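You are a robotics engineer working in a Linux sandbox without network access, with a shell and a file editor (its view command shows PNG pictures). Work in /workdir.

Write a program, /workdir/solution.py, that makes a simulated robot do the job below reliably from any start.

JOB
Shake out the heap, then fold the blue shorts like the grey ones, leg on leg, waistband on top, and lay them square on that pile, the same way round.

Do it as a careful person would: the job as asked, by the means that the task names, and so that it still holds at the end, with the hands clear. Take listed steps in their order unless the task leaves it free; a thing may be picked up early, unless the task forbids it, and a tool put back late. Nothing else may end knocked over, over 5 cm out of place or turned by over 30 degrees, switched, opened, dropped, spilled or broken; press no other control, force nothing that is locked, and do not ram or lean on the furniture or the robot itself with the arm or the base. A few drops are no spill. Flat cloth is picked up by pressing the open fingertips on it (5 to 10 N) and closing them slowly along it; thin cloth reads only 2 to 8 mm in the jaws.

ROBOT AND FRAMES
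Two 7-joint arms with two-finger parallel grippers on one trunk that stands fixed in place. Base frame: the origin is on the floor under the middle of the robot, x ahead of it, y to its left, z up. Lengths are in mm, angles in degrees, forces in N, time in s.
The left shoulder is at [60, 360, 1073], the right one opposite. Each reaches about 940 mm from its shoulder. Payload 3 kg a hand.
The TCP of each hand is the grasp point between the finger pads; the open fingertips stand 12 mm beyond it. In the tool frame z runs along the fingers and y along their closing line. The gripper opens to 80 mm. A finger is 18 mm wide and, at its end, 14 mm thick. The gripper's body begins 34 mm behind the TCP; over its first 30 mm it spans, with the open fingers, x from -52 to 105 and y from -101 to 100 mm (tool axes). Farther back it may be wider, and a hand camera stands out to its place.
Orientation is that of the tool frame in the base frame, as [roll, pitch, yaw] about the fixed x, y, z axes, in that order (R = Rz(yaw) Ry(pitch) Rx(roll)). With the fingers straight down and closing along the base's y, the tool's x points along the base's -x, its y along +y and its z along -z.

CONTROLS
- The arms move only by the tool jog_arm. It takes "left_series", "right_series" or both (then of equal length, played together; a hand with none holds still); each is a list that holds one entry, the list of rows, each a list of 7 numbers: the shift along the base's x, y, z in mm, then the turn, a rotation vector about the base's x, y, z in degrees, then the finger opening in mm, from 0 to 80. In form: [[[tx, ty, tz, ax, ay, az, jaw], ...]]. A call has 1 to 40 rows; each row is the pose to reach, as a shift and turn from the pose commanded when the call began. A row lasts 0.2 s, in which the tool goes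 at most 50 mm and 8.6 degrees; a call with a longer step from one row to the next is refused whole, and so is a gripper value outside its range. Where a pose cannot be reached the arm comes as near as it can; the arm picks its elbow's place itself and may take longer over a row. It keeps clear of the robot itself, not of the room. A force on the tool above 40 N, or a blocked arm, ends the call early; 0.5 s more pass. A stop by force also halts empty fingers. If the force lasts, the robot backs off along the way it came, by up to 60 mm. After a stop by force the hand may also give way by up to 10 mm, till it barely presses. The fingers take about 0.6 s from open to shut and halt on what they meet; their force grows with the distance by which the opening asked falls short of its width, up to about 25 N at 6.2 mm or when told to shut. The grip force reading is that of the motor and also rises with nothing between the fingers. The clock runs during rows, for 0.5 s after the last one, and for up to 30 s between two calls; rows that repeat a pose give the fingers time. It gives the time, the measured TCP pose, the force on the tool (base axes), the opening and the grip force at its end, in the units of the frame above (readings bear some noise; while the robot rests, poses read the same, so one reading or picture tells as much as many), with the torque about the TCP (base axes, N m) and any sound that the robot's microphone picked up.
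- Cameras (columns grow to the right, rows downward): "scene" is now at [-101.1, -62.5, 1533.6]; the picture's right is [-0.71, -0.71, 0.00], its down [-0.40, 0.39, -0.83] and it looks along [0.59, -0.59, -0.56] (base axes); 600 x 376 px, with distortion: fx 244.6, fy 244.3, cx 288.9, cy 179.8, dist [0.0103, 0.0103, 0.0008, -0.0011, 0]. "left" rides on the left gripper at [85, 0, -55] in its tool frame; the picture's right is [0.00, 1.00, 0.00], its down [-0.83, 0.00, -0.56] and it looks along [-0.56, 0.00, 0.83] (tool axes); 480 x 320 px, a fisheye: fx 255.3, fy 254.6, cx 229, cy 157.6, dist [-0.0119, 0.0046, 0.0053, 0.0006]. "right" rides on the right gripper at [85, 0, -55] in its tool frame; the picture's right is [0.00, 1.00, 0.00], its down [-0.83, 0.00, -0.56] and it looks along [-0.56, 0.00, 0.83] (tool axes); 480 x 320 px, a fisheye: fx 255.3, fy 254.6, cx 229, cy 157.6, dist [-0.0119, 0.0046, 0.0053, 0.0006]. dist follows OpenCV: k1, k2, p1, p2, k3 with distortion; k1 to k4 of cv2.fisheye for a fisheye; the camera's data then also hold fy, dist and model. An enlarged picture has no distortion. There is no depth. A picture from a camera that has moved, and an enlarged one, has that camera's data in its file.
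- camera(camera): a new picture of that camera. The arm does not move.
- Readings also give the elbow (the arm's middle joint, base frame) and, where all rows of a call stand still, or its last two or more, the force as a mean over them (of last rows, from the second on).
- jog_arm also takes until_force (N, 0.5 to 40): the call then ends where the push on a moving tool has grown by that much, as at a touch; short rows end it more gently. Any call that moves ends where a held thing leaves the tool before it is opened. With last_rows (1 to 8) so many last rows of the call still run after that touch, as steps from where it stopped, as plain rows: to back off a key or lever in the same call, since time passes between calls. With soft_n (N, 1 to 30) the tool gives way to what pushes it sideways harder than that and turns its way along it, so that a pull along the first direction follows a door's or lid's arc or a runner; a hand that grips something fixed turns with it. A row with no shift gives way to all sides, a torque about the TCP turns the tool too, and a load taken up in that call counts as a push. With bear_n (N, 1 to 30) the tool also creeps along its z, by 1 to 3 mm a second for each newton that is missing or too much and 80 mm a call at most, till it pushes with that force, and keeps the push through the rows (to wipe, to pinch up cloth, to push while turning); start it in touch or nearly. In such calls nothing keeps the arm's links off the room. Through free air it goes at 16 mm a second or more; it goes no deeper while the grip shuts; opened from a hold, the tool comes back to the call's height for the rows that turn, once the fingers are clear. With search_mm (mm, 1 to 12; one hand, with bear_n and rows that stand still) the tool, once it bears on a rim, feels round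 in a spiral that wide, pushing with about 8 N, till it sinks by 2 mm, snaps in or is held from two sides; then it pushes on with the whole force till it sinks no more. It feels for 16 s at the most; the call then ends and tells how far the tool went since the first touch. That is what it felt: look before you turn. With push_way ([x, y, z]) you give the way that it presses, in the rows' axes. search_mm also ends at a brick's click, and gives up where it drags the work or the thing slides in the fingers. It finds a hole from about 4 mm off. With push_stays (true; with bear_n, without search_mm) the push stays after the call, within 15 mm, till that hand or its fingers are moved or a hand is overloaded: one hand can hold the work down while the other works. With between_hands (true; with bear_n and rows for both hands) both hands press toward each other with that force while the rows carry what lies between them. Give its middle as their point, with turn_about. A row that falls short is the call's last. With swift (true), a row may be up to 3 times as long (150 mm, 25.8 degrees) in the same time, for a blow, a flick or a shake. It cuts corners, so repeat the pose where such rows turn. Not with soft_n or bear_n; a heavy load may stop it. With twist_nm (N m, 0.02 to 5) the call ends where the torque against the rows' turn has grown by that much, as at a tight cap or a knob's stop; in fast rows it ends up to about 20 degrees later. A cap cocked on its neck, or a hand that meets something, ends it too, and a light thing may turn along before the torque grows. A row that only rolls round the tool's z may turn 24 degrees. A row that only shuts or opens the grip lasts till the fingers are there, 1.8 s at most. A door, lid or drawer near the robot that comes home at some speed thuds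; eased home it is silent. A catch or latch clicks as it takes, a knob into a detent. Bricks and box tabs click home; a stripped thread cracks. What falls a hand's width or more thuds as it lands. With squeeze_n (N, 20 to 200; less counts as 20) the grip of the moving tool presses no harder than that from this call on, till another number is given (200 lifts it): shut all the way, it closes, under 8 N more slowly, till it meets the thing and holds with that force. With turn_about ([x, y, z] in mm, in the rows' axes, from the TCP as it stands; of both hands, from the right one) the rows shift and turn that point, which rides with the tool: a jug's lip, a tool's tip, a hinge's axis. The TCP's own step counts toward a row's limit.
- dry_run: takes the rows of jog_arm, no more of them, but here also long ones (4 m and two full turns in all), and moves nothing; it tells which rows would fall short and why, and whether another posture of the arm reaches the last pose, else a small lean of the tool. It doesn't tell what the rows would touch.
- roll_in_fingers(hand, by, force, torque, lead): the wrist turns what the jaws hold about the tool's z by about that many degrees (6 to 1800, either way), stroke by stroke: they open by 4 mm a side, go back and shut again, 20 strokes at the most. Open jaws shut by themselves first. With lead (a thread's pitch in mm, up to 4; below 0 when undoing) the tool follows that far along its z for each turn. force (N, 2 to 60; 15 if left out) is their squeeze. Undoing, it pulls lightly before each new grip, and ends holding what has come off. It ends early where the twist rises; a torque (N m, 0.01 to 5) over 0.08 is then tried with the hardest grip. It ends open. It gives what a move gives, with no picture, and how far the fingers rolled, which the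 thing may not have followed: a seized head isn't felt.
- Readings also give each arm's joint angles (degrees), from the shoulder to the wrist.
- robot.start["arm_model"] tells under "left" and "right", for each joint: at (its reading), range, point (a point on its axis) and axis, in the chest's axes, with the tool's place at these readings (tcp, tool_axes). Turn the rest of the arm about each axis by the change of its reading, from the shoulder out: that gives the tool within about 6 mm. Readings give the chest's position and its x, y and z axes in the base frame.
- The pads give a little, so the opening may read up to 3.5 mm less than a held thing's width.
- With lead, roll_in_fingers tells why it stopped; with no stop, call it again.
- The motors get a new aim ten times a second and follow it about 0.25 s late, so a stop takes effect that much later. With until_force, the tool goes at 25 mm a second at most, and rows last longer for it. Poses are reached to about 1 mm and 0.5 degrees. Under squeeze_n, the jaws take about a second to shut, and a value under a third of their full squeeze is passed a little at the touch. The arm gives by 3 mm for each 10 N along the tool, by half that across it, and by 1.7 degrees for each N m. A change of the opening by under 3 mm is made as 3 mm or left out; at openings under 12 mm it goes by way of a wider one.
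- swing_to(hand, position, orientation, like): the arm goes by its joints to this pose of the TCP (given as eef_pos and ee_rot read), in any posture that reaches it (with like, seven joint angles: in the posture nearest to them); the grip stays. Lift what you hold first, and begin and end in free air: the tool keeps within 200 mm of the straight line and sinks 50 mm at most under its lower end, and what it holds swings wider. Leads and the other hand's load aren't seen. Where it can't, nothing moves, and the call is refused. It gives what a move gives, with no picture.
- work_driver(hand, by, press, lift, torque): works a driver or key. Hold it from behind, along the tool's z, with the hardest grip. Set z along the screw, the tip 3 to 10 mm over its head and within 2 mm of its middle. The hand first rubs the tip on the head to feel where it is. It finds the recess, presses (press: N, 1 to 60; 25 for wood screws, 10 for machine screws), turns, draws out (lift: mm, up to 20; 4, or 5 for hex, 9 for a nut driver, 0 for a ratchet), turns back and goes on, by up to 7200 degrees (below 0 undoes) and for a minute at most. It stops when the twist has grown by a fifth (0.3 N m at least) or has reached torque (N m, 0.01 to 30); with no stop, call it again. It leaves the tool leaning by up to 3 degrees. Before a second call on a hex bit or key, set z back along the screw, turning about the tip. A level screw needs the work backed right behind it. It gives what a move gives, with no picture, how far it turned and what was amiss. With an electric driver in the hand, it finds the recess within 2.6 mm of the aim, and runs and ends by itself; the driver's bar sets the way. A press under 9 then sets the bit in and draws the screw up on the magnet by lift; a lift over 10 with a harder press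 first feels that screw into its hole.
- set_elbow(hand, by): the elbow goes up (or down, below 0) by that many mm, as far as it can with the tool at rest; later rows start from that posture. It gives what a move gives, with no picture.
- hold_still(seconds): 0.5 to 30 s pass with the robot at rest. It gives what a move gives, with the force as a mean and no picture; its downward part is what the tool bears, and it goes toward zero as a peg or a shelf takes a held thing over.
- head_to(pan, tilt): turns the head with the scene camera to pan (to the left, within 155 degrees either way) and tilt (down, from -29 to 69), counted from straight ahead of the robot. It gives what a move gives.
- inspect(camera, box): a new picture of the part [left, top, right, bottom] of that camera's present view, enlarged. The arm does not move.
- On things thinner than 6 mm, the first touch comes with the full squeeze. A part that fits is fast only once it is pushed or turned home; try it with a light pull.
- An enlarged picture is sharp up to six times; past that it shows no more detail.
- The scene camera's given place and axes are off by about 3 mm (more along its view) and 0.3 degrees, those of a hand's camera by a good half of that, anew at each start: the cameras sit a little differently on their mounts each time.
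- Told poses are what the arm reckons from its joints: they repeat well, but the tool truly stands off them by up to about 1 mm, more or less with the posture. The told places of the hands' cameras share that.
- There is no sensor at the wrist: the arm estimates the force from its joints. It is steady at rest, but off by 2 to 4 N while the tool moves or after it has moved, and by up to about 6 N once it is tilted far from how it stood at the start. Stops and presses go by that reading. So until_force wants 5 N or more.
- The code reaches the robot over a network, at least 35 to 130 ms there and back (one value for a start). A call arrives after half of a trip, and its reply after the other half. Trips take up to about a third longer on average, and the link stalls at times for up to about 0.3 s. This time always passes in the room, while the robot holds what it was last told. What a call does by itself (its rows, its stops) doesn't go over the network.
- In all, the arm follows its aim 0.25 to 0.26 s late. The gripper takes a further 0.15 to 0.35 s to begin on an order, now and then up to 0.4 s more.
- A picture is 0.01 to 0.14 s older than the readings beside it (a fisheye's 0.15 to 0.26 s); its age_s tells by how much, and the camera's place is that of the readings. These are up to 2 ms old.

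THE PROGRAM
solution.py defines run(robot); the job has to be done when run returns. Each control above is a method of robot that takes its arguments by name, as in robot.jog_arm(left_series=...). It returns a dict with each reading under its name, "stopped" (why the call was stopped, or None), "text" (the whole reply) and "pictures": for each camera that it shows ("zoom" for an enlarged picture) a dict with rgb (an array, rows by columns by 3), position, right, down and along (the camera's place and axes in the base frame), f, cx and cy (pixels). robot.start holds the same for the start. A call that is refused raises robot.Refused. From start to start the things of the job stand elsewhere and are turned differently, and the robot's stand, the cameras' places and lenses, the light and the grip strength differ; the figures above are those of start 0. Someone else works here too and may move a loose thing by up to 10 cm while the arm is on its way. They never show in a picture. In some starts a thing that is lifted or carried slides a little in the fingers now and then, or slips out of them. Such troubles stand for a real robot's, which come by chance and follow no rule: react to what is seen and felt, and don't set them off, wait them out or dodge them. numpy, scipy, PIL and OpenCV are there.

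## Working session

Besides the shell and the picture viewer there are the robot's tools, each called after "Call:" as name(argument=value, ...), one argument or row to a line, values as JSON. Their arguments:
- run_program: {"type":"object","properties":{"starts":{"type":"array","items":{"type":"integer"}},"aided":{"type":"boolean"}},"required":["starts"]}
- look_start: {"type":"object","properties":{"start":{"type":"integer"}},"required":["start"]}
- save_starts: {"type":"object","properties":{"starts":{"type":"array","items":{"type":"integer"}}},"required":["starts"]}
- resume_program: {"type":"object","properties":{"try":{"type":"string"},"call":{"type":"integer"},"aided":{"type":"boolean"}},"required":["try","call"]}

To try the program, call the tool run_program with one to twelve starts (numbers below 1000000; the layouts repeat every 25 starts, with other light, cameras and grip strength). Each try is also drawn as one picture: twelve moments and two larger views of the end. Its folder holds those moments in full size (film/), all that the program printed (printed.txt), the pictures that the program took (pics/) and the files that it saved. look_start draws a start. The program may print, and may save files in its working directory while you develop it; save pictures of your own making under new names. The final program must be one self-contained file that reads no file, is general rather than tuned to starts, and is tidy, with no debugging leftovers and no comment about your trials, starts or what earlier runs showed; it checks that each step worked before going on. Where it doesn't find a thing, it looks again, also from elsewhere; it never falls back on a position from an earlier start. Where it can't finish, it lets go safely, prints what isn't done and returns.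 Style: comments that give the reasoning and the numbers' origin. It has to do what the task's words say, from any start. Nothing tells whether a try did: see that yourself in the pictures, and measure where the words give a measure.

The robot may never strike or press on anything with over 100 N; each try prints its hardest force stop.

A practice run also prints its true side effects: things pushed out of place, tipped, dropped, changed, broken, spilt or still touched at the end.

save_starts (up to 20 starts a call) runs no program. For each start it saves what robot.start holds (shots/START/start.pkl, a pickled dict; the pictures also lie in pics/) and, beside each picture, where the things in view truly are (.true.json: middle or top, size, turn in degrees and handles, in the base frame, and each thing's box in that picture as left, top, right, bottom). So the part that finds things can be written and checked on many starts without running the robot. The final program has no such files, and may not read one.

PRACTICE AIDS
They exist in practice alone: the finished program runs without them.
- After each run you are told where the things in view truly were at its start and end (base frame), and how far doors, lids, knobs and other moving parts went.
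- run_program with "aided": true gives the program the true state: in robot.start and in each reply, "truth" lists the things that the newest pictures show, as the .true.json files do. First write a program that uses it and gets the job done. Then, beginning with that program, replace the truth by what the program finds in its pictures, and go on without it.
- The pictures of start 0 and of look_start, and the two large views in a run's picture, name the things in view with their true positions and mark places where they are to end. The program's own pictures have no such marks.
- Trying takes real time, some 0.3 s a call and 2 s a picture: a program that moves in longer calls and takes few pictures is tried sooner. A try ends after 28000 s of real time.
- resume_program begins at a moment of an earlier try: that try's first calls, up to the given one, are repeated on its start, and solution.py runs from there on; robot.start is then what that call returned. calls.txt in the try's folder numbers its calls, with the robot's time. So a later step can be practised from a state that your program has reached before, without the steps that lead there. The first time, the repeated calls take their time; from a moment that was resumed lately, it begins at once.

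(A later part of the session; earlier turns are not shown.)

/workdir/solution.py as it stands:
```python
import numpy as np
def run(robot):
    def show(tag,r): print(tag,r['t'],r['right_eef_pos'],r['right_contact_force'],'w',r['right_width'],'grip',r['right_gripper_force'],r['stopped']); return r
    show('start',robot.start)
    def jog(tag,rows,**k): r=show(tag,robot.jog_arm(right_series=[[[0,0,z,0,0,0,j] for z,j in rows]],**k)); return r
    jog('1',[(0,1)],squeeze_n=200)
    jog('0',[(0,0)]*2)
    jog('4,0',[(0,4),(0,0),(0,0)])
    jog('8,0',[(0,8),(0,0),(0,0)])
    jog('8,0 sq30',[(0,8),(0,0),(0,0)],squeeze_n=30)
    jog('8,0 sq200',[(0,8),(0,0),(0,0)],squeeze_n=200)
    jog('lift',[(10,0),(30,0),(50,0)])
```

```bash
cd /workdir; sed -n 420,1100p dev/main.py
```

```text
def take_tip(arms, eyes, hand, way):
    for inset in 25, 40, 55:
        spot, yaw = tip_of(eyes.on_table(), np.array(way), inset)
        usual = 0 if way[0] else -90 * OUTWARD[hand]
        if not arms.take({hand: (spot, usual + wrap(yaw - usual, 180), 0, 0)}, 70, 6):
            return
        arms.release([hand], away=(0, 0, 150))
    raise Trouble('a corner of the shorts could not be pinched')


def take_heap(arms, eyes, untouched):
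    for grasp in untouched, False, False, False:
        arms.go({LEFT: PARK[LEFT], RIGHT: [*PARK[RIGHT][:3], 0, 0, 0]}, jaw=80)
        grid, mask = eyes.search()
        if grasp:
            spot = (grid[mask][:, :2].min(0) + grid[mask][:, :2].max(0)) / 2
            arms.go({RIGHT: [*spot, TABLE + 155, 0, 0, 0]})
            arms.go({RIGHT: [*spot, TABLE + 65]}, 25)
            arms.shift({RIGHT: [[0, 0, 0]]}, [0], squeeze_n=30)
        else:
            depth = ndi.distance_transform_edt(mask & (grid[..., 0] > TABLE_X[0]) & (grid[..., 1] < TABLE_Y[1]))
            arms.take({RIGHT: (grid[depth == depth.max()][0, :2], 0, 0, 0)}, 80, 8, PILE_TOP)
        if arms.holds(RIGHT):
            return
        arms.release([RIGHT])
    raise Trouble('the heap could not be gripped')


def hang_and_trail(arms, eyes, height):
    arms.go({RIGHT: [arms.place(RIGHT) + [0, 0, 150], [590, -80, TABLE + height, 90, 0, 0]]})
    arms.shake([RIGHT], (0, 0, 1))
    top = arms.place(RIGHT)
    across = along(bearing(top - eyes.scene['position']) + 90)
    length = min(eyes.hanging(top, across, 250, .5)[:, 1].max(), height)
    print(f'hanging from one hand: {length:.0f} mm long')
    arms.go({RIGHT: [[570, 50, TABLE + min(length + 20, height)], [570, 50, TABLE + length - 50],
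                     [570, -530, TABLE + min(240, .4 * length)]]}, 35)
    return length


def hold_by_hems(arms, eyes, ease):
    for _ in range(3):
        arms.hold_up(*((480, -210, 475) if ease < 10 else (520, -200, 505)), 470)
        taut = arms.tighten(260, ease)
        arms.shake(HANDS)
        offset, drop = eyes.hanging((arms.place(LEFT) + arms.place(RIGHT)) / 2, (0, 1), 400, 1.5).T
        bottom, aside = np.ptp(offset[drop > drop.max() - 100]), offset[drop > drop.max() - 20].mean()
        print(f'two corners held: {taut:.0f} mm apart, hanging {drop.max():.0f} mm deep, '
              f'{bottom:.0f} mm wide at the bottom, lowest {aside:.0f} mm off the middle')
        if taut < 540 or drop.max() < 340:
            break
        if bottom > 262:
            return taut
        if abs(aside) < 80:
            break
        arms.both([(410, 470), (440, 420), (820, 55)], 80 - arms.span() / 2, speed=35)
        hand = LEFT if aside > 0 else RIGHT
        arms.release([hand])
        take_tip(arms, eyes, hand, (-1, 0))
        ease = 45
    return None


def find_hems(arms, eyes):
    hang_and_trail(arms, eyes, 535)
    for _ in range(6):
        arms.go({RIGHT: [570, -450, TABLE + 70]}, 35)
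        arms.release([RIGHT], away=(0, 0, 120))
        take_tip(arms, eyes, RIGHT, (0, 1))
        if hang_and_trail(arms, eyes, 705) > 560:
            take_tip(arms, eyes, LEFT, (0, 1))
            taut = hold_by_hems(arms, eyes, 5)
            if taut:
                return taut
            let_go_left(arms)
            hang_and_trail(arms, eyes, 705)
    raise Trouble('the two hems could not be found')


def let_go_left(arms):
    arms.both([(540, 540)], -100, min(arms.span(), 320))
    arms.release([LEFT], away=(0, 100, 0))
    arms.park([LEFT])


def edge_grips(left, right, inset, aside=(18, 18)):
    across = unit(left - right)
    heading = wrap(bearing(across) - 90)
    return {hand: (corner - inset * along(heading) - OUTWARD[hand] * side * across,
                   heading - 90 * OUTWARD[hand], 4 * OUTWARD[hand], 0)
            for hand, corner, side in zip(HANDS, (left, right), aside)}


def take_far_corners(arms, eyes, least_width, height=3):
    for deeper in 0, 10, 20:
        points = eyes.on_table(height)
        left, right = far_corners(points)
        width = np.linalg.norm(left - right)
        bulge = ((points - left) @ along(bearing(left - right) - 90)).max()
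        print(f'far corners {left} {right}: {width:.0f} mm apart, edge bulges {bulge:.0f} mm')
        if width < least_width:
            raise Trouble(f'the far edge is only {width:.0f} mm wide')
        if not arms.take(edge_grips(left, right, 20 + deeper), 70, 10):
            return width, bulge
        arms.release(HANDS)
        arms.park()
    raise Trouble('the corners could not be pinched')


def lay_down_and_take_far_end(arms, eyes, middle, span, least_width):
    arms.both([(765, 480), (700, 405), (545, 315), (430, 205), (470, 130), (545, 55)], middle, span, 35)
    arms.release(HANDS)
    arms.park()
    return take_far_corners(arms, eyes, least_width)


def shake_out(arms, eyes):
    taut = find_hems(arms, eyes)
    for _ in range(3):
        width, bulge = lay_down_and_take_far_end(arms, eyes, 110 - (taut - 90) / 2, taut - 90, 220)
        if width < 480:
            arms.hold_up(480, -190, 525, 300)
            taut = arms.tighten(90, 3)
            arms.shake(HANDS)
            print(f'waistband held: {taut:.0f} mm between the hands')
            if 340 < width < 400 and 315 < taut < 365 and bulge < 25:
                return
            lay_down_and_take_far_end(arms, eyes, -190, None, 380)
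        taut = hold_by_hems(arms, eyes, 45)
        if not taut:
            break
    raise Trouble('the waistband does not come out straight')


# ---------------------------------------------------------------- folding

def fold_leg_on_leg(arms, eyes):
    arms.both([(800, 480), (770, 390), (600, 310), (375, 120), (355, 45)], -190, speed=35)
    arms.both([(335, 200), (320, 310)], -125, speed=35)
    arms.both([(395, 285), (460, 242), (548, 168), (618, 78), (645, 28)], speed=30)
    arms.release(HANDS, 50, (20, 0, 90))
    for deeper in 0, 10, 20:
        arms.park()
        points = eyes.on_table(5)
        left, right = far_corners(points[points[:, 0] > points[:, 0].max() - 45])
        width, across = np.linalg.norm(left - right), unit(left - right)
        heading = wrap(bearing(across) - 90)
        print(f'waistband lies {width:.0f} mm wide at {left} {right}')
        if not 340 < width < 390:
            raise Trouble(f'the waistband lies {width:.0f} mm wide')
        ahead, aside = axes(heading) @ (points - (left + right) / 2).T
        reach = min(aside[abs(ahead + SEAM_DROP) < 6].max(), width / 2 + 33) - 15 - deeper
        middle = (left + right) / 2 - SEAM_DROP * along(heading)
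        if not arms.take({RIGHT: (middle + reach * across, heading, 0, 0)}, 50, 6):
            break
        arms.release([RIGHT])
    else:
        raise Trouble('the side seam could not be pinched')
    arc = [[*(middle + (11 + (reach - 11) * np.cos(t)) * across - 70 * np.sin(t) * along(heading)), TABLE + 36 + 115 * np.sin(t),
            heading, -20 * t / np.pi, 0] for t in np.linspace(0, np.pi, 9)]
    arms.go({RIGHT: arc}, 30)
    arms.check_hold([RIGHT])
    arms.release([RIGHT], 40, (*(-55 * across), -6))
    arms.park([RIGHT])
    return np.r_[right, heading]


def uncover_band(arms, eyes, corner):
    for inset in 18, 26:
        ahead, aside = axes(corner[2]) @ (eyes.on_table(5) - corner[:2]).T
        edge = ahead[abs(aside - 228) < 8].max(initial=-np.inf)
        print(f'upper leg ends {-edge:.0f} mm short of the waistband')
        if edge < -80:
            return
        grip, goal = corner[:2] + [[edge - inset, 228], [-175, 205]] @ axes(corner[2])
        if not arms.take({LEFT: (grip, corner[2] - 90, 4, 0)}, 60, 8):
            arms.go({LEFT: [[*(.7 * grip + .3 * goal), TABLE + 55], [*goal, TABLE + 45]]}, 30)
        arms.release([LEFT], 50, (-20, 0, 90))
        arms.park([LEFT])


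def take_folded_band(arms, eyes, corner):
    for deeper in 0, 8, 16:
        local = (eyes.on_table(8) - corner[:2]) @ axes(corner[2]).T
        fold, ends = corner[:2] + far_corners(local[(local[:, 1] > -18) & (local[:, 1] < 205)]) @ axes(corner[2])
        width = np.linalg.norm(fold - ends)
        print(f'folded waistband: {width:.0f} mm wide at {fold} {ends}')
        if not 140 < width < 215:
            raise Trouble(f'the folded waistband is {width:.0f} mm wide')
        grips = edge_grips(fold, ends, 22 + deeper, (18, 24))
        if not any(arms.take({hand: (*grips[hand][:3], 17)}, opening, 10) or arms.width(hand) < 4
                   for hand, opening in ((RIGHT, 76), (LEFT, 70))):
            return
        arms.release(HANDS, 60)
        arms.park()
    raise Trouble('the folded waistband could not be pinched')


def fold_across(arms, eyes):
    end = np.array([692, -42.])

    def carry(points, span, speed=45, heading=FOLD_HEADING):
        ways = {hand: [] for hand in HANDS}
        for ahead, height, tilt in points:
            cos, sin = along(tilt)
            for hand in HANDS:
                x, y, z = [ahead, -height * sin - SKEW * tilt / TILT, height] + OUTWARD[hand] * span / 2 * np.array([sin * cos, cos * cos, sin])
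                ways[hand].append([*(end + [x, y] @ axes(heading)), TABLE + z, heading - 90 * OUTWARD[hand] - tilt, 0, 17])
        arms.go(ways, speed)
        arms.check_hold(HANDS)

    arms.go({h: arms.place(h) + [-30, 0, 115] for h in HANDS})
    span = np.linalg.norm((arms.place(LEFT) - arms.place(RIGHT))[:2]) - 4
    arms.go({h: [520, -110 + OUTWARD[h] * span / 2, TABLE + 525, -90 * OUTWARD[h], 0, 17] for h in HANDS})
    span = arms.tighten(40, 3) - 6
    print(f'folded waistband held: {span:.0f} mm between the hands')
    carry([(-180, 525, TILT)], span)
    arms.shake(HANDS, (*(.5 * along(FOLD_HEADING)), .85))
    if LAY:
        carry([(-180, 455, TILT)], span, 30)
        carry([(-180, 520, TILT)], span, 30)
    carry([(70, 505, TILT)], span, 25 if LAY else 45)
    carry([(70, 440, TILT), (30, 380, .85 * TILT), (-130, 300, .3 * TILT), (-335, 250, 0)] if LAY < 2 else
          [(25, 445, TILT), (-25, 385, .85 * TILT), (-155, 305, .3 * TILT), (-335, 250, 0)], span, 30)
    carry([(-245, 230, 0), (-180, 205, 0), (-95, 145, 0), (-25, 70, 0), (0, 28, 0)], span, 25)
    arms.release(HANDS, 50, (*(20 * along(FOLD_HEADING)), 90))
    arms.park([LEFT])
    return np.r_[end + [-105, -35] @ axes(FOLD_HEADING), FOLD_HEADING]


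def overhang(points, pose):
    local = (points - pose[:2]) @ axes(pose[2]).T
    low, high = np.percentile(local, [.1, 99.9], axis=0)
    return np.array([OUTLINE.min(0) - low, high - OUTLINE.max(0)])


def check_neat(points, pose, most):
    out = overhang(points, pose)
    inner = np.array([(u, v) for u in range(-110, 111, 10) for v in range(-110, 121, 10) if u < 45 or v > -25])
    bare = (cKDTree(points).query(pose[:2] + inner @ axes(pose[2]))[0] > 4).sum()
    text = f'edges out by {out.ravel().round()} mm (near, right, far, left), {bare} cm2 bare'
    print(text)
    if abs(out.sum(0)).max() > 24 or abs(out).max() > most or bare > 6:
        raise Trouble('the shorts do not lie neatly: ' + text)


def measure(eyes, expected):
    pose, points = eyes.folded(expected, TABLE + 10)
    pose[:2] += np.diff(overhang(points, pose), axis=0)[0] / 2 @ axes(pose[2])
    print(f'folded shorts at {pose.round(1)}')
    print(f'edges out by {overhang(points, pose).ravel().round()}')
    return pose, (points - pose[:2]) @ axes(pose[2]).T


def spread_legs(arms, pose, local):
    left = np.percentile(local[:, 1], 99.9)
    ahead = local[local[:, 1] < left - 240, 0].max() - 28
    edge = local[abs(local[:, 0] - ahead) < 8, 1].min()
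    spot = pose[:2] + [ahead, edge + 15] @ axes(pose[2])
    way = np.clip(305 - (left - edge) + 10, 15, 60)
    print(f'legs {left - edge:.0f} mm out at {ahead:.0f}, drawn by {way:.0f}')
    arms.go({RIGHT: [[*spot, TABLE + 110, pose[2] + 90, 0, 0], [*spot, TABLE + 36]]}, jaw=0)
    arms.shift({RIGHT: [[0, 0, -4 * i] for i in range(1, 9)]}, until_force=5)
    arms.shift({RIGHT: np.outer(np.r_[np.linspace(0, way, 8), way], [*along(pose[2] - 90), 0])}, bear_n=5, push_way=[0, 0, -1])
    arms.go({RIGHT: arms.place(RIGHT) + [0, 0, 60]})


def pat_smooth(arms, pose):
    for spot in pose[:2] + [(-112, -85), (-112, 5), (-112, 95), (-45, 90), (25, 90)] @ axes(pose[2]):
        lifted = [*arms.place(RIGHT)[:2], max(arms.place(RIGHT)[2], PILE_TOP + 70)]
        arms.go({RIGHT: [lifted, [*spot, PILE_TOP + 70, pose[2], 0, 0], [*spot, PILE_TOP + 42]]}, jaw=35)
        arms.shift({RIGHT: [[0, 0, -4 * i] for i in range(1, 8)]}, until_force=7)


def drag_onto_pile(arms, eyes, expected):
    pile = eyes.pile()
    pose, points = eyes.folded(expected, TABLE + 10)
    pose[:2] += np.diff(overhang(points, pose), axis=0)[0] / 2 @ axes(pose[2])
    print(f'folded shorts at {pose.round(1)}')
    check_neat(points, pose, 13)
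    local = (points - pose[:2]) @ axes(pose[2]).T
    aside = local[local[:, 0] < local[:, 0].min() + 40, 1].min() + 32
    grip = np.array([local[abs(local[:, 1] - aside) < 8, 0].min() + BITE, aside])
    slide = SLIDE * along(pose[2])
    if arms.take({RIGHT: (pose[:2] + grip @ axes(pose[2]) - slide, pose[2] + 90, TIP, 0)}, OPENING, 10, TABLE + 10, slide):
        raise Trouble('the folded shorts could not be pinched')
    arm = grip - [-20, 17]
    hitch = np.linalg.norm(arm) + 10300 / np.linalg.norm(arm)
    first, last = pose[2] + bearing(arm), pile[2] + bearing(arm) - 1
    goal = pile[:2] + (grip + [-9, -5]) @ axes(pile[2])
    ends = [arms.place(RIGHT)[:2] - hitch * along(first), goal - (hitch + 70) * along(last)]
    length = np.linalg.norm(ends[1] - ends[0])
    curve = CubicHermiteSpline([0, 1], ends, [length * along(first), length * along(last)])
    way = []
    for t in np.linspace(0, 1, 17):
        turn = wrap(bearing(curve(t, 1)) - first)
        way.append([*(curve(t) + hitch * along(first + turn)), TABLE + 62, pose[2] + 90 + turn, 20, 0])
    arms.go({RIGHT: way + [[*goal, PILE_TOP + 28]]}, 20)
    arms.check_hold([RIGHT])
    arms.release([RIGHT], 60, (*(25 * along(last)), 110))
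    pose, points = eyes.folded(pile, PILE_TOP + 8)
    print(f'before patting: off by {(pose - pile).round(1)}, edges out by {overhang(points, pile).ravel().round()}')
    pat_smooth(arms, pose)
    pose, points = eyes.folded(pile, PILE_TOP + 8)
    print(f'on the pile: off by {(pose - pile).round(1)}, edges out by {overhang(points, pile).ravel().round()}')
    check_neat(points, pile, 20)


def put_down(arms):
    holder = next((hand for hand in (RIGHT, LEFT) if arms.holds(hand)), None)
    for hand in sorted(HANDS, key=lambda hand: hand == holder):
        if hand != holder:
            arms.shift({hand: [[0, 0, 0]]}, [80])
        arms.reset(hand)
        if hand == holder:
            arms.go({hand: [[560, -100, TABLE + 680, -90 * OUTWARD[hand], 0, 0],
                            [640, -140, TABLE + 500], [640, -200, TABLE + 110]]})
            arms.release([hand])
        arms.park([hand])


def run(robot):
    arms = Arms(robot)
    eyes = Eyes(robot, arms)
    eyes.turn_head(-15)
    for attempt in range(ATTEMPTS):
        try:
            take_heap(arms, eyes, attempt == 0)
            shake_out(arms, eyes)
            corner = fold_leg_on_leg(arms, eyes)
            uncover_band(arms, eyes, corner)
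            take_folded_band(arms, eyes, corner)
            drag_onto_pile(arms, eyes, fold_across(arms, eyes))
            return
        except (Trouble, robot.Refused) as trouble:
            print('trouble:', trouble)
        try:
            put_down(arms)
        except (Trouble, robot.Refused) as trouble:
            print('trouble in putting down:', trouble)
```

```bash
cd /workdir; cat dev/v27.py; echo ------; cat dev/dbg.py; echo ------; cat dev/mock.py; ls; ls dev
```

```text
K=[0]
def variant(k):
    K[0]=k%12; return {}
def gate(tag,m,t):
    if tag=='take_heap' and t>100: raise Stop('restart')
    if tag in('hold_by_hems','hang_and_trail') and t>185: raise Stop('slow')
END=np.array([692,-42.]); N=[0]
def carry(arms,points,span,T,speed=45,**o):
    ways={h:[] for h in HANDS}
    for ahead,height,share in points:
        cos,sin=along(T*share)
        for h in HANDS:
            x,y,z=[ahead,-height*sin-25*share,height]+OUTWARD[h]*span/2*np.array([sin*cos,cos*cos,sin])
            ways[h].append([*(END+[x,y]@axes(30)),TABLE+z,30-90*OUTWARD[h]-T*share,0,17])
    arms.go(ways,speed,**o); arms.check_hold(HANDS)
def lay(arms,eyes,span,V,T):
    c=lambda p,s=45,**o: carry(arms,p,span,T,s,**o)
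    c([(-180,525,1)])
    arms.shake(HANDS,(*(.5*along(30)),.85))
    if V==4:
        c([(100,535,1),(-90,370,.7)],105,swift=True); c([(-200,300,.25),(-335,250,0)],30)
    else:
        c([(105,525,1),(105,470,1),(105,520,1)] if V in(1,2) else [(105,520 if V else 505,1)],45)
        c([[(105,440,1),(55,380,.85),(-130,300,.3),(-335,250,0)],
           [(45,450,1),(-15,385,.85),(-155,305,.3),(-335,250,0)],
           [(10,455,1),(-230,300,.15),(-335,250,0)]][min(V,2)],30)
    print('lay',V,T); snap(eyes,f'lay{V}t{T}')
def fold_across(arms,eyes):
    arms.go({h: arms.place(h) + [-30, 0, 115] for h in HANDS})
    span = np.linalg.norm((arms.place(LEFT) - arms.place(RIGHT))[:2]) - 4
    arms.go({h: [520, -110 + OUTWARD[h] * span / 2, TABLE + 525, -90 * OUTWARD[h], 0, 17] for h in HANDS})
    span = arms.tighten(40, 3) - 6
    print(f'folded waistband held: {span:.0f} mm between the hands')
    i=0
    while N[0]==0 and i<10 and arms.state['t']<325:
        j=(3*K[0]+i)%10; lay(arms,eyes,span,j%5,[7,12][j%2]); i+=1
    N[0]+=1; V,T=[2,1,3][K[0]%3],[8,11][K[0]//3%2]
    lay(arms,eyes,span,V,T)
    carry(arms,[(-245,230,0),(-180,205,0),(-95,145,0),(-25,70,0),(0,28,0)],span,T,25)
    arms.release(HANDS, 50, (*(20 * along(FOLD_HEADING)), 90))
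    arms.park([LEFT])
    return np.r_[END + [-105, -35] @ axes(FOLD_HEADING), FOLD_HEADING]
def drag_onto_pile(arms,eyes,expected):
    pose,local=measure(eyes,expected)
    if 250<np.ptp(local[:,1])<300:
        spread_legs(arms,pose,local); pose,local=measure(eyes,pose)
    if arms.state['t']<385:
        arms.park([RIGHT])
        take_folded_band(arms,eyes,np.r_[expected[:2]+[127,-57]@axes(30),30]); print('refold grip ok')
        arms.go({h: arms.place(h) + [-30, 0, 115] for h in HANDS}); snap(eyes,'refold')
------

# ======== development only ========
import pickle, sys, traceback
say=print
def print(*a):
    with open('log.txt','a') as f: say('>>',*a,file=f)
STARTS=[[406.2, -61.5, 1049.9], [408.1, -45.8, 1061.4], [476.6, -90.1, 1088.6], [562.7, -110.7, 1084.5], [483.6, -37.3, 1034.5], [483.5, -41.5, 1038.7], [475.7, -94.2, 1099.5], [479.3, -76.1, 1055.6], [404.7, -69.0, 1103.1], [611.4, -23.6, 1104.3], [408.8, -42.5, 1080.4], [575.0, -26.4, 1088.9], [409.0, -35.7, 1072.2], [544.6, -108.3, 1058.4], [408.5, -35.0, 1077.1], [482.6, -53.7, 1022.6], [485.3, -21.9, 1040.3], [405.0, -66.5, 1072.8], [484.5, -17.2, 1054.9], [481.8, -59.6, 1045.1], [637.4, -12.4, 1057.3], [481.2, -61.3, 1031.3], [405.5, -64.6, 1095.6], [407.2, -52.3, 1054.6], [582.8, -116.1, 1016.2]]
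class Stop(BaseException): pass
class Spy:
    def __init__(s,r): s.r=r; s.start=r.start; s.Refused=r.Refused; s.n=0; s.k=0; s.last=r.start
    def __getattr__(s,name):
        def call(**kw):
            f=sys._getframe(1); job=[]; meth=[]
            while f and f.f_code.co_name!='run':
                n=f.f_code.co_name
                if n[0]!='<': (meth if 'self' in f.f_locals else job).append(n)
                f=f.f_back
            job=[j for j in job if j not in('carry',)]
            tag=(job[0] if job else 'run'); tag=SNAP[0] if tag=='snap' else tag; m=meth[-1] if meth else name
            gate(tag,m,s.last['t'])
            r=getattr(s.r,name)(**kw); s.k+=1
            with open('log.txt','a') as o:
                if 'left_eef_pos' in r and name not in('camera','inspect'):
                    s.last=r
                    say(s.k,r['t'],tag,meth[0] if 'pinch' not in meth and meth and 0 else ('pinch' if 'pinch' in meth else m),*[f"{h[0]}:{np.round(r[h+'_eef_pos']).astype(int).tolist()} F{np.round(r[h+'_contact_force']).astype(int).tolist()} w{r[h+'_width']}" for h in HANDS if h+'_series' in kw or name!='jog_arm'],
                        *[f"J{h[0]}{np.round(r[h+'_joint angles']).astype(int).tolist()}" for h in HANDS if abs(r[h+'_joint angles'][2])>45],(r['stopped'] or '')[15:75],file=o)
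                if name in('camera','inspect'):
                    p=r['pictures'][kw['camera'] if name=='camera' else 'zoom']; s.n+=1; nm=f"{tag}{'R' if kw['camera']=='right' else 'L' if kw['camera']=='left' else ''}".replace('_','')
                    pickle.dump((p,r.get('truth'),{k:v for k,v in s.last.items() if k not in('pictures','text')}),open(f'p_{s.n:02d}_{nm}.pkl','wb'))
                    t=[t for t in r.get('truth') or [] if t['name']=='blue shorts']
                    say(s.k,'  PIC',s.n,nm,*[(np.array(t['own_corners']).astype(int).tolist(),'neck',t['neck'],'open',t['lies_open'],'top',t['top_z']) for t in t],file=o)
            return r
        return call
SNAP=['']
def snap(eyes,name,cam=None,far=False):
    SNAP[0]=name
    if cam==LEFT: eyes.robot.inspect(camera=cam,box=[140,135,330,255])
    elif cam: eyes.robot.camera(camera=cam)
    elif name=='drag': eyes.zoom(np.array([[430,-200,745],[1000,-200,745],[430,-1000,745],[1000,-1000,745]]))
    else: eyes.zoom(np.array([[330,200,745],[900,200,745],[330,-550,745],[900,-550,745],[500,0,1050]]))
def watch(arms):
    arms.go({LEFT:[720,130,980,-98,0,32]})
_run=run
def run(robot):
    k=int(np.argmin([np.linalg.norm(np.array(robot.start['left_eef_pos'])-q) for q in STARTS]))
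    v=variant(k); globals().update(v); print('variant',k,v); spy=Spy(robot)
    try: _run(spy)
    except Stop as e: print('STOP',e)
    except Exception: print('CRASH',traceback.format_exc()); say('CRASH',traceback.format_exc()[-300:])
    say('t',spy.last['t'],[l[3:70].strip() for l in open('log.txt') if l.startswith(('>> trouble','>> STOP','>> on the pile'))])
------
"""Offline stand-in: checks row limits and reach, and paints a blue patch where .shape() says."""
import sys, os, pickle, copy, numpy as np, cv2, importlib.util
sys.path.insert(0,'/workdir/dev')
from scipy.spatial.transform import Rotation as Rot
import kin, viz
class Refused(Exception): pass
class Mock:
    Refused=Refused
    def __init__(s,k=0,useik=True):
        s.start=pickle.load(open(f'/workdir/shots/{k}/start.pkl','rb')); s.t=0; s.useik=useik
        s.p={h:np.array(s.start[h+'_eef_pos']) for h in kin.SH}; s.R={h:Rot.from_euler('xyz',s.start[h+'_ee_rot'],degrees=True).as_matrix() for h in kin.SH}
        s.q={h:np.array(s.start[h+'_joint angles']) for h in kin.SH}; s.w={h:80. for h in kin.SH}; s.pan,s.tilt=s.start['head pan, tilt']; s.n=0; s.hangs=0; s.pile=np.array([(619,-710,6),(633,-816,0),(604,-785,15),(687,-693,14),(626,-790,-10),(572,-700,-9)][k%6],float)
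    def reply(s,stopped=None,pics=None):
        r={'t':round(s.t,1),'stopped':stopped,'text':'','pictures':pics or {},'truth':[{'name':'blue shorts','own_corners':[[430,70,746],[430,-480,746],[750,-360,746],[750,0,746]],'neck':[450,-210,746],'lies_open':.5,'top_z':760},{'name':'folded grey shorts','centre':[660,-790,769],'yaw':-85}]}; s.n+=1
        for h in kin.SH:
            r[h+'_eef_pos']=list(s.p[h]); r[h+'_ee_rot']=list(Rot.from_matrix(s.R[h]).as_euler('xyz',degrees=True)); r[h+'_width']=max(s.w[h],5.); r[h+'_contact_force']=[0,0,0]; r[h+'_gripper_force']=0; r[h+'_joint angles']=list(s.q[h]); r[h+'_elbow']=list(kin.fk(h,s.q[h],True)[2][3])
        return r
    def jog_arm(s,left_series=None,right_series=None,until_force=None,swift=False,**kw):
        stopped=None; ser={h:x[0] for h,x in(('left',left_series),('right',right_series)) if x}
        assert len({len(x) for x in ser.values()})==1
        for h,rows in ser.items():
            assert 1<=len(rows)<=40
            pp=np.zeros(3);pr=Rot.identity(); p0,R0=s.p[h].copy(),s.R[h].copy(); bad=0
            for i,r in enumerate(rows):
                k=3 if swift else 1; rr=Rot.from_rotvec(r[3:6],degrees=True)
                assert 0<=r[6]<=80
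                if np.linalg.norm(np.array(r[:3])-pp)>50*k or np.degrees((rr*pr.inv()).magnitude())>8.6*k: raise Refused(f'{h} row {i} step {np.linalg.norm(np.array(r[:3])-pp)} {np.degrees((rr*pr.inv()).magnitude())}')
                pp=np.array(r[:3]);pr=rr; s.p[h]=p0+pp; s.R[h]=rr.as_matrix()@R0; s.w[h]=r[6]
                if s.useik and (i%3==2 or i==len(rows)-1):
                    s.q[h],e=kin.ik(h,s.p[h],s.R[h],s.q[h])
                    if e>3 and not bad: bad=1; print('  MOCK unreachable',h,s.p[h].round(),s.q[h].round(),round(e))
                if until_force and (s.p[h][2]<(793 if s.p[h][1]<-560 else 761) or (len(ser)==2 and i>len(rows)*(.2 if len(rows)<5 else .4 if len(rows)<10 else .65))): stopped='force'; break
                low=min((s.p[h]+s.R[h]@[x,y,z])[2] for x in(-52,105) for y in(-100,100) for z in(-34,-64))
                if low<(785 if s.p[h][1]<-560 else 750) and s.p[h][0]>400 and not bad: bad=1; print('  MOCK body low',h,s.p[h].round(),round(low))
        A,B=[np.vstack([np.linspace(a,b,8) for a,b in zip(P[3:],P[4:]+[s.p[h]-s.R[h][:,2]*100])]) for h in kin.SH for P in[kin.fk(h,s.q[h],True)[2]]]
        d=np.linalg.norm(A[:,None]-B,axis=-1).min()
        if d<178: print('  MOCK arms close',round(d),s.p['left'].round(),s.p['right'].round())
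        s.t+=0.2*len(rows)+0.6
        return s.reply(stopped)
    def hold_still(s,seconds): s.t+=seconds; return s.reply()
    def swing_to(s,hand,position,orientation,like):
        s.p[hand]=np.array(position,float); s.R[hand]=Rot.from_euler('xyz',orientation,degrees=True).as_matrix(); s.q[hand],e=kin.ik(hand,s.p[hand],s.R[hand],np.array(like)); print('  swing',hand,s.q[hand].round(),round(e)); return s.reply()
    def head_to(s,pan,tilt): s.pan,s.tilt=pan,tilt; s.t+=1; return s.reply()
    def set_elbow(s,hand,by): return s.reply()
    def cam(s,c):
        p=copy.deepcopy(s.start['pictures'][c])
        if c=='scene':
            R=Rot.from_euler('yz',[s.tilt,s.pan],degrees=True).as_matrix(); p.update(position=np.array([-90,-25,1513.]),along=R[:,0],right=-R[:,1],down=-R[:,2])
        else:
            R=s.R[c]; p.update(position=s.p[c]+R@[85,0,-55],right=R@[0,1,0],down=R@[-.8273,0,-.5617],along=R@[-.5617,0,.8273])
        return p
    def polys(s):
        f=sys._getframe(); st=[]; loc={}
        while f: st.append(f.f_code.co_name); loc.setdefault(f.f_code.co_name,f.f_locals); f=f.f_back
        import main
        Z=lambda P,z=748: np.c_[np.array(P,float),np.full(len(P),z)]
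        pile=Z(main.OUTLINE@main.axes(s.pile[2])+s.pile[:2],777); out=[(pile,(170,170,170))]; B=(90,130,185)
        g=s.p['right']; m=(g+s.p['left'])/2
        if 'hang_and_trail' in st: P=np.array([g+[0,-60,0],g+[0,60,0],g+[0,60,-400],g+[0,0,-(430 if g[2]<1400 else 640)],g+[0,-60,-400]])
        elif 'hanging' in st and 'fold_across' in st: P=np.array([g,s.p['left'],s.p['left']-[0,0,450],g-[0,0,450]])
        elif 'hanging' in st:
            s.hangs+=1
            P=m+np.array([[0,280,0],[0,-280,0],[0,-140,-420]]) if s.hangs<=1 else m+np.array([[0,280,0],[0,-280,0],[0,-180,-420],[0,180,-420]])
        elif 'take_heap' in st: P=Z([[540,-250],[720,-250],[720,-470],[540,-470]],790)
        elif 'hold_by_hems' in st: P=Z([[820,80],[820,-480],[540,-290]])
        elif 'take_tip' in st: P=Z([[510,-110],[650,-300],[570,-450],[480,-250]])
        elif 'take_far_corners' in st: P=Z([[720,-10],[740,-378],[410,-480],[410,80]] if loc['take_far_corners']['least_width']<300 else [[780,85],[780,-465],[410,-380],[410,0]])
        elif 'fold_leg_on_leg' in st: P=Z([[680,70],[680,-300],[415,-385],[415,140]])
        elif 'uncover_band' in st: P=Z([[685,-125],[685,-300],[415,-385],[415,-125],[650,80],[640,-120]])
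        elif 'take_folded_band' in st and 'drag_onto_pile' not in st: P=Z([[685,-125],[685,-300],[415,-385],[415,0]])
        elif s.p['right'][1]<-500 and 'folded' in st: P=pile+[5,5,8]
        elif 'drag_onto_pile' not in st: return out
        else: P=Z(main.OUTLINE@main.axes(loc['drag_onto_pile']['expected'][2])+loc['drag_onto_pile']['expected'][:2],755)
        return out+[(P,B)]
    def paint(s,p):
        p['rgb'][:]=(200,150,100)
        for P,c in s.polys():
            D=np.vstack([np.linspace(a,b,10) for a,b in zip(P,np.roll(P,-1,0))])
            cv2.fillPoly(p['rgb'],[np.clip(viz.project(p,D),-5000,5000).astype(np.int32)],c)
        return p
    def camera(s,camera): return s.reply(pics={camera:s.paint(s.cam(camera))})
    def inspect(s,camera,box):
        p=s.cam(camera); k=min(600/(box[2]-box[0]),480/(box[3]-box[1])); p.pop('dist');p.pop('model');p.pop('fy')
        p.update(f=p['f']*k,cx=(p['cx']-box[0])*k,cy=(p['cy']-box[1])*k,rgb=np.zeros((int((box[3]-box[1])*k),int((box[2]-box[0])*k),3),np.uint8))
        return s.reply(pics={'zoom':s.paint(p)})
def load():
    sp=importlib.util.spec_from_file_location('solution','/workdir/solution.py'); m=importlib.util.module_from_spec(sp); sp.loader.exec_module(m); return m
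if __name__=='__main__':
    os.makedirs('/tmp/mock',exist_ok=True); os.chdir('/tmp/mock'); m=load()
    for k in sys.argv[1:]: r=Mock(int(k)); m.run(r); print('total',r.t,r.n)
dev
m_right.png
m_scene.png
pics
runs
shots
solution.py
start0
v1.png
v2.png
v3.png
ab.py
base.py
chain.py
cmp.py
dbg.py
e1.py
e2.py
e3.py
e4.py
e5.py
e6.py
e7.py
e8.py
e9.py
fin.py
fin20.py
geo.py
holds.py
kin.py
lib.py
lib1.py
m.py
main.py
main17.py
main19.py
main20.py
main21.py
main25.py
main26.py
mock.py
piles.py
r22.py
r24.py
v17.py
v18.py
v19.py
v20.py
v21.py
v25.py
v26.py
v27.py
viz.py
```

```bash
cd /workdir; ls runs; ls runs/025* | head -40; cat dev/fin.py; cat dev/viz.py | head -60; cat solution.py | head -60; nproc
```

```text
002_start1
004_start0
005_start0
006_start0
006_start1
006_start2
006_start3
007_start0
007_start1
007_start10
007_start11
007_start2
007_start3
007_start4
007_start5
007_start6
007_start7
007_start8
007_start9
008_start0
008_start1
008_start10
008_start11
008_start2
008_start3
008_start4
008_start5
008_start6
008_start7
008_start8
008_start9
009_start0
009_start1
009_start10
009_start11
009_start2
009_start3
009_start4
009_start5
009_start6
009_start7
009_start8
009_start9
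010_start10
011_start5
012_start0
012_start1
012_start10
012_start11
012_start2
012_start3
012_start4
012_start5
012_start6
012_start7
012_start8
012_start9
013_start0
013_start1
013_start10
013_start11
013_start2
013_start3
013_start4
013_start5
013_start6
013_start7
013_start8
013_start9
014_start0
015_start0
016_start0
016_start1
016_start10
016_start11
016_start2
016_start3
016_start4
016_start5
016_start6
016_start7
016_start8
016_start9
017_start12
017_start13
017_start14
017_start15
017_start16
017_start17
017_start18
017_start19
017_start20
017_start21
017_start22
017_start23
018_start0
018_start1
018_start10
018_start11
018_start2
018_start3
018_start4
018_start5
018_start6
018_start7
018_start8
018_start9
019_start12
019_start13
019_start14
019_start15
019_start16
019_start17
019_start18
019_start19
019_start20
019_start21
019_start22
019_start23
020_start0
020_start1
020_start10
020_start11
020_start2
020_start3
020_start4
020_start5
020_start6
020_start7
020_start8
020_start9
021_start12
021_start13
021_start14
021_start15
021_start16
021_start17
021_start18
021_start19
021_start20
021_start21
021_start22
021_start23
022_start13
023_start13
024_start13
025_start0
025_start1
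025_start10
025_start11
025_start2
025_start3
025_start4
025_start5
025_start6
025_start7
025_start8
025_start9
026_start12
026_start13
026_start14
026_start15
026_start16
026_start17
026_start18
026_start19
026_start20
026_start21
026_start22
026_start23
027_start0
028_start1
029_start25
029_start26
029_start27
029_start28
029_start29
029_start30
029_start31
029_start32
029_start33
029_start34
029_start35
029_start36
030_start29
031_start29
runs/025_start0:
calls.txt
film
film.png
log.txt
p_01_run.pkl
p_02_takeheap.pkl
p_03_takeheapR.pkl
p_04_hangandtrail.pkl
p_05_taketip.pkl
p_06_hangandtrail.pkl
p_07_taketip.pkl
p_08_holdbyhems.pkl
p_09_holdbyhems.pkl
p_10_holdbyhems.pkl
p_11_takefarcorners.pkl
p_12_takefarcorners.pkl
p_13_takefarcorners.pkl
pics
printed.txt
solution.py

runs/025_start1:
calls.txt
film
film.png
log.txt
p_01_run.pkl
p_02_takeheap.pkl
p_03_takeheapR.pkl
p_04_hangandtrail.pkl
p_05_taketip.pkl
p_06_hangandtrail.pkl
p_07_taketip.pkl
p_08_holdbyhems.pkl
p_09_holdbyhems.pkl
p_10_holdbyhems.pkl
p_11_hangandtrail.pkl
p_12_taketip.pkl
p_13_hangandtrail.pkl
"""fin.py out glob: top views (in the pile's frame) of the package before and after each step on the pile"""
import sys,re; sys.path.insert(0,'/workdir/dev')
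from viz import *
import main
ds=[]
for g in sys.argv[2].split(','): ds+=sorted(glob.glob('/workdir/runs/'+g),key=lambda d:[int(x) for x in re.findall(r'\d+',d)])
W=int(sys.argv[4]) if len(sys.argv)>4 else 320; ims=[]
def view(p,pose,z,label):
    U,V=np.meshgrid(np.linspace(220,-220,W),np.linspace(220,-220,W),indexing='ij')
    xy=np.stack([U,V],-1)@main.axes(pose[2])+pose[:2]
    uv=project(p,np.dstack([xy,np.full_like(U,z)])).astype(np.float32); o=cv2.remap(p['rgb'],uv[...,0],uv[...,1],cv2.INTER_CUBIC)
    cv2.polylines(o,[((220-main.OUTLINE[:,::-1])*W/440).astype(np.int32)],True,(255,0,0),1)
    cv2.putText(o,label,(2,W-6),0,.42,(255,255,255),1,cv2.LINE_AA); return o
num=lambda s:np.array([float(x) for x in s[s.index('[')+1:s.index(']')].split()])
for d in ds:
    pile=pend=None
    for l in open(d+'/log.txt'):
        m=re.search(r'PIC (\d+) (\w+R) ',l+' ')
        if m: f=f'{d}/p_{int(m[1]):02d}_{m[2]}.pkl'
        lab=d.split('/')[-1]
        if l.startswith('>> pile at'): pile=num(l)
        if l.startswith('>> folded shorts at'): pend=(load(f),num(l),757)
        if l.startswith('>> edges out') and pend: ims.append(view(*pend,lab+' T'+l[15:l.index(']')+1])); pend=None
        if l.startswith('>> on the pile'): ims.append(view(load(f),pile,785,lab+' '+l[l.rindex('['):].strip()))
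save(sys.argv[1],mont(ims,int(sys.argv[3])))
import numpy as np, cv2, json, pickle, sys, glob
def load(path):
    if path.endswith('.pkl'): return pickle.load(open(path,'rb'))[0]
    p=json.load(open(path[:-4]+'.json')); p['rgb']=cv2.imread(path)[:,:,::-1].copy(); return p
def project(p,P):
    P=np.asarray(P,float); sh=P.shape[:-1]; d=P.reshape(-1,3)-np.array(p['position'])
    x,y,z=d@np.array(p['right']),d@np.array(p['down']),d@np.array(p['along'])
    k=p.get('dist'); fy=p.get('fy',p['f'])
    if p.get('model')=='fisheye':
        r=np.hypot(x,y)+1e-9; t=np.arctan2(r,z); td=t*(1+k[0]*t**2+k[1]*t**4+k[2]*t**6+k[3]*t**8); u,v=x/r*td,y/r*td
    else:
        z=np.maximum(z,1e-3);u,v=x/z,y/z
        if k is not None and len(k)==5:
            r2=u*u+v*v; g=1+k[0]*r2+k[1]*r2**2+k[4]*r2**3
            u,v=u*g+2*k[2]*u*v+k[3]*(r2+2*u*u), v*g+k[2]*(r2+2*v*v)+2*k[3]*u*v
    return np.stack([p['f']*u+p['cx'],fy*v+p['cy']],-1).reshape(*sh,2)
def ortho(p,z=746,xr=(300,1100),yr=(-1100,300),mm=1.5,grid=True):
    xs=np.arange(xr[1],xr[0],-mm); ys=np.arange(yr[1],yr[0],-mm)
    X,Y=np.meshgrid(xs,ys,indexing='ij'); uv=project(p,np.stack([X,Y,np.full_like(X,z)],-1)).astype(np.float32)
    o=cv2.remap(p['rgb'],uv[...,0],uv[...,1],cv2.INTER_CUBIC)
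    if grid:
        for x in range(-2000,2000,100):
            if xr[0]<x<xr[1]:
                r=int((xr[1]-x)/mm); cv2.putText(o,str(x),(0,r),0,.4,(255,255,0)); 
                for y in range(-2000,2000,100):
                    c=int((yr[1]-y)/mm); cv2.drawMarker(o,(c,r),(255,255,0),0,5)
            if yr[0]<x<yr[1]:
                c=int((yr[1]-x)/mm); cv2.putText(o,str(x),(c-15,10),0,.4,(255,255,0))
    return o
def mont(ims,n,w=None):
    if w: ims=[cv2.resize(i,(w,int(i.shape[0]*w/i.shape[1])),interpolation=cv2.INTER_AREA if w<i.shape[1] else cv2.INTER_CUBIC) for i in ims]
    H=max(i.shape[0] for i in ims);W=max(i.shape[1] for i in ims)
    ims=[np.pad(i,((0,H-i.shape[0]),(0,W-i.shape[1]),(0,0))) for i in ims]
    while len(ims)%n: ims.append(np.zeros_like(ims[0]))
    return np.vstack([np.hstack(ims[i:i+n]) for i in range(0,len(ims),n)])
def save(name,im): cv2.imwrite(name,np.ascontiguousarray(im[:,:,::-1]))
def pile_of(d):
    for f in sorted(glob.glob(d+'/p_*.pkl')):
        for t in pickle.load(open(f,'rb'))[1] or []:
            if 'grey' in t['name'] and t['centre'][2]>762: return t
def pile_ortho(p,t,z=777,half=200,box=True):
    a=np.radians(t['yaw']+90); u=np.array([np.cos(a),np.sin(a),0]); v=np.array([-u[1],u[0],0])
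    U,V=np.meshgrid(np.arange(half,-half,-1.),np.arange(half,-half,-1.),indexing='ij')
    P=np.array([*t['centre'][:2],z])+U[...,None]*u+V[...,None]*v
    uv=project(p,P).astype(np.float32); o=cv2.remap(p['rgb'],uv[...,0],uv[...,1],cv2.INTER_CUBIC)
    if box: cv2.rectangle(o,(half-158,half-139),(half+158,half+139),(255,0,0),1)
    return o
import numpy as np
def run(robot):
    def show(tag,r): print(tag,r['t'],r['right_eef_pos'],r['right_contact_force'],'w',r['right_width'],'grip',r['right_gripper_force'],r['stopped']); return r
    show('start',robot.start)
    def jog(tag,rows,**k): r=show(tag,robot.jog_arm(right_series=[[[0,0,z,0,0,0,j] for z,j in rows]],**k)); return r
    jog('1',[(0,1)],squeeze_n=200)
    jog('0',[(0,0)]*2)
    jog('4,0',[(0,4),(0,0),(0,0)])
    jog('8,0',[(0,8),(0,0),(0,0)])
    jog('8,0 sq30',[(0,8),(0,0),(0,0)],squeeze_n=30)
    jog('8,0 sq200',[(0,8),(0,0),(0,0)],squeeze_n=200)
    jog('lift',[(10,0),(30,0),(50,0)])
2
```

```bash
cd /workdir; cat runs/031_start29/printed.txt; cat runs/030_start29/printed.txt; grep -l "on the pile" runs/02*/log.txt; grep -h -A3 -B3 ">> on the pile" runs/025*/log.txt | cut -c1-200; ls runs/025_start1/pics | head -50; head -5 runs/025_start1/calls.txt | cut -c1-300
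```

```text
start 49.3 [508.9, -216.2, 760.6] [-0.3, 1.0, 5.9] w 4.9 grip 5.8 None
1 54.9 [508.9, -216.2, 760.6] [-0.3, 1.0, 5.8] w 4.9 grip 6.3 None
0 60.6 [508.9, -216.2, 760.6] [-0.3, 1.0, 5.9] w 4.9 grip 5.4 None
4,0 62.9 [509.1, -216.3, 761.9] [0.4, 0.8, 0.9] w 3.9 grip 25.8 None
8,0 64.8 [509.1, -216.4, 761.6] [0.5, 0.5, 0.9] w 3.9 grip 19.9 None
8,0 sq30 66.3 [509.3, -216.4, 761.4] [0.6, 0.5, 2.4] w 3.9 grip 20.1 None
8,0 sq200 67.7 [509.2, -216.5, 761.8] [0.5, 0.6, 0.8] w 3.9 grip 26.4 None
lift 68.8 [507.8, -216.3, 807.9] [0.9, -0.2, -0.7] w 3.6 grip 25.5 None
start 49.3 [508.9, -216.2, 760.6] [-0.3, 1.0, 5.9] w 4.9 grip 5.8 None
t: 49.3
left_eef_pos: [479.7, 280.1, 1000.3]
left_ee_rot: [-179.7, 0.1, 90.3]
left_contact_force: [0.6, -0.8, 1.1]
left_mean force: [0.62, -0.74, 1.02]
left_wrist_torque: [0.33, -0.03, 0.02]
left_width: 80.1
left_gripper_force: 0.0
left_joint angles: [27.4, -15.7, -16.6, 146.4, -5.6, 49.1, -74.7]
left_elbow: [62.0, 384.9, 1399.0]
right_eef_pos: [508.9, -216.2, 760.6]
right_ee_rot: [-180.0, -0.1, -68.7]
right_contact_force: [-0.3, 1.0, 5.9]
right_mean force: [-0.06, 0.92, 5.81]
right_wrist_torque: [-0.3, -0.04, 0.0]
right_width: 4.9
right_gripper_force: 5.8
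right_joint angles: [10.3, 26.1, 5.6, 140.2, -10.7, 14.0, -85.6]
right_elbow: [268.1, -314.0, 1319.8]
right joints allow a turn about the tool's z of: [260.0, -160.0]
chest position: [-0.2, 0.2, 1073.1]
chest axes: [[1.0, 0.0, 0.0001], [0.0, 1.0, 0.0], [-0.0001, 0.0, 1.0]]
head pan, tilt: [-15.0, 42.0]
lift 50.5 [508.2, -216.5, 807.8] [0.2, -0.8, -0.7] w 4.7 grip 5.4 None
again30 51.6 [508.3, -216.5, 808.0] [0.0, -0.7, -0.2] w 4.7 grip 4.7 None
t: 51.6
left_eef_pos: [479.8, 280.0, 1000.2]
left_ee_rot: [-179.7, 0.1, 90.3]
left_contact_force: [0.8, -0.8, 0.9]
left_mean force: [0.91, -0.78, 0.83]
left_wrist_torque: [0.05, 0.09, 0.11]
left_width: 80.1
left_gripper_force: 0.0
left_joint angles: [27.4, -15.7, -16.6, 146.4, -5.6, 49.1, -74.7]
left_elbow: [62.0, 385.1, 1398.8]
right_eef_pos: [508.3, -216.5, 808.0]
right_ee_rot: [-180.0, -0.1, -68.8]
right_contact_force: [0.0, -0.7, -0.2]
right_mean force: [0.04, -0.62, -0.25]
right_wrist_torque: [-0.09, -0.02, -0.06]
right_width: 4.7
right_gripper_force: 4.7
right_joint angles: [7.7, 18.1, 8.8, 142.3, -8.2, 20.0, -87.5]
right_elbow: [233.2, -324.0, 1348.1]
right joints allow a turn about the tool's z of: [260.0, -160.0]
chest position: [-0.1, 0.2, 1073.1]
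chest axes: [[1.0, 0.0, 0.0], [0.0, 1.0, 0.0], [0.0, 0.0, 1.0]]
head pan, tilt: [-15.0, 42.0]
sq40 52.8 [508.3, -216.5, 808.0] [0.0, -0.7, -0.4] w 4.7 grip 4.8 None
sq60 53.5 [508.3, -216.5, 808.0] [0.0, -0.6, -0.2] w 4.7 grip 4.6 None
sq200 54.6 [508.3, -216.5, 808.0] [0.1, -0.6, -0.2] w 4.7 grip 4.8 None
lift 55.8 [508.2, -216.7, 857.9] [-0.4, -0.3, -1.4] w 4.4 grip 5.1 None
runs/020_start0/log.txt
runs/020_start2/log.txt
runs/020_start6/log.txt
runs/020_start8/log.txt
runs/021_start13/log.txt
runs/021_start15/log.txt
runs/021_start19/log.txt
runs/021_start21/log.txt
runs/021_start23/log.txt
runs/022_start13/log.txt
runs/023_start13/log.txt
runs/025_start2/log.txt
runs/025_start6/log.txt
runs/025_start7/log.txt
runs/025_start9/log.txt
124 287.4 pat_smooth shift r:[644, -700, 800] F[-1, 1, 4] w35.1 7 (right hand): the force on the tool changed by as much as 
125 292.4 drag_onto_pile folded r:[582, -753, 1098] F[0, 1, -2] w79.8 
126   PIC 18 dragontopileR ([[731, -904, 790], [714, -904, 779], [763, -834, 792], [761, -803, 781]], 'neck', [750.0, -657.0, 795.0], 'open', 0.3, 'top', 805.0)
>> on the pile: off by [ 0.8 -7.2 -1. ], edges out by [ 7.  6.  9. -5.]
>> edges out by [ 7.  6.  9. -5.] mm (near, right, far, left), 0 cm2 bare
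--
123 286.1 pat_smooth shift r:[596, -683, 799] F[-1, 3, 5] w34.6 7 (right hand): the force on the tool changed by as much as 
124 290.7 drag_onto_pile folded r:[560, -745, 1099] F[0, 3, 0] w80.0 
125   PIC 18 dragontopileR ([[710, -904, 786], [680, -828, 778], [726, -782, 806], [738, -783, 787]], 'neck', [697.0, -619.0, 789.0], 'open', 0.31, 'top', 813.0)
>> on the pile: off by [-7.4 -3.6  4.6], edges out by [16.  9. -3.  5.]
>> edges out by [16.  9. -3.  5.] mm (near, right, far, left), 0 cm2 bare
--
127 298.3 pat_smooth shift r:[708, -599, 800] F[-2, 1, 2] w34.8 7 (right hand): the force on the tool changed by as much as 
128 303.3 drag_onto_pile folded r:[639, -662, 1098] F[-2, 0, 0] w79.9 
129   PIC 19 dragontopileR ([[797, -811, 785], [722, -687, 778], [816, -752, 797], [818, -732, 774]], 'neck', [823.0, -576.0, 775.0], 'open', 0.29, 'top', 812.0)
>> on the pile: off by [ 6.9 -5.6 -3.2], edges out by [-1.  6. 16. -4.]
>> edges out by [-1.  6. 16. -4.] mm (near, right, far, left), 5 cm2 bare
--
143 328.0 pat_smooth shift r:[626, -704, 800] F[-1, 1, 2] w35.2 7 (right hand): the force on the tool changed by as much as 
144 332.8 drag_onto_pile folded r:[563, -769, 1098] F[-1, -1, 0] w80.0 
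145   PIC 23 dragontopileR ([[732, -875, 785], [726, -887, 777], [740, -833, 804], [738, -803, 794]], 'neck', [707.0, -661.0, 789.0], 'open', 0.28, 'top', 823.0)
>> on the pile: off by [2.5 7.9 2.1], edges out by [ -9. -11.  -0.   5.]
>> edges out by [ -9. -11.  -0.   5.] mm (near, right, far, left), 0 cm2 bare
000_left.json
000_left.png
000_right.json
000_right.png
000_scene.json
000_scene.png
002_scene.json
002_scene.png
004_zoom.json
004_zoom.png
007_right.json
007_right.png
018_zoom.json
018_zoom.png
025_zoom.json
025_zoom.png
035_zoom.json
035_zoom.png
038_zoom.json
038_zoom.png
052_zoom.json
052_zoom.png
054_zoom.json
054_zoom.png
056_zoom.json
056_zoom.png
068_zoom.json
068_zoom.png
074_zoom.json
074_zoom.png
084_zoom.json
084_zoom.png
087_zoom.json
087_zoom.png
099_zoom.json
099_zoom.png
101_zoom.json
101_zoom.png
104_zoom.json
104_zoom.png
110_zoom.json
110_zoom.png
131_zoom.json
131_zoom.png
140_zoom.json
140_zoom.png
141_zoom.json
141_zoom.png
166_right.json
166_right.png
1 1.2 s head_to
2 1.3 s camera
3 4.5 s jog_arm
4 4.6 s inspect
5 10.2 s jog_arm
```

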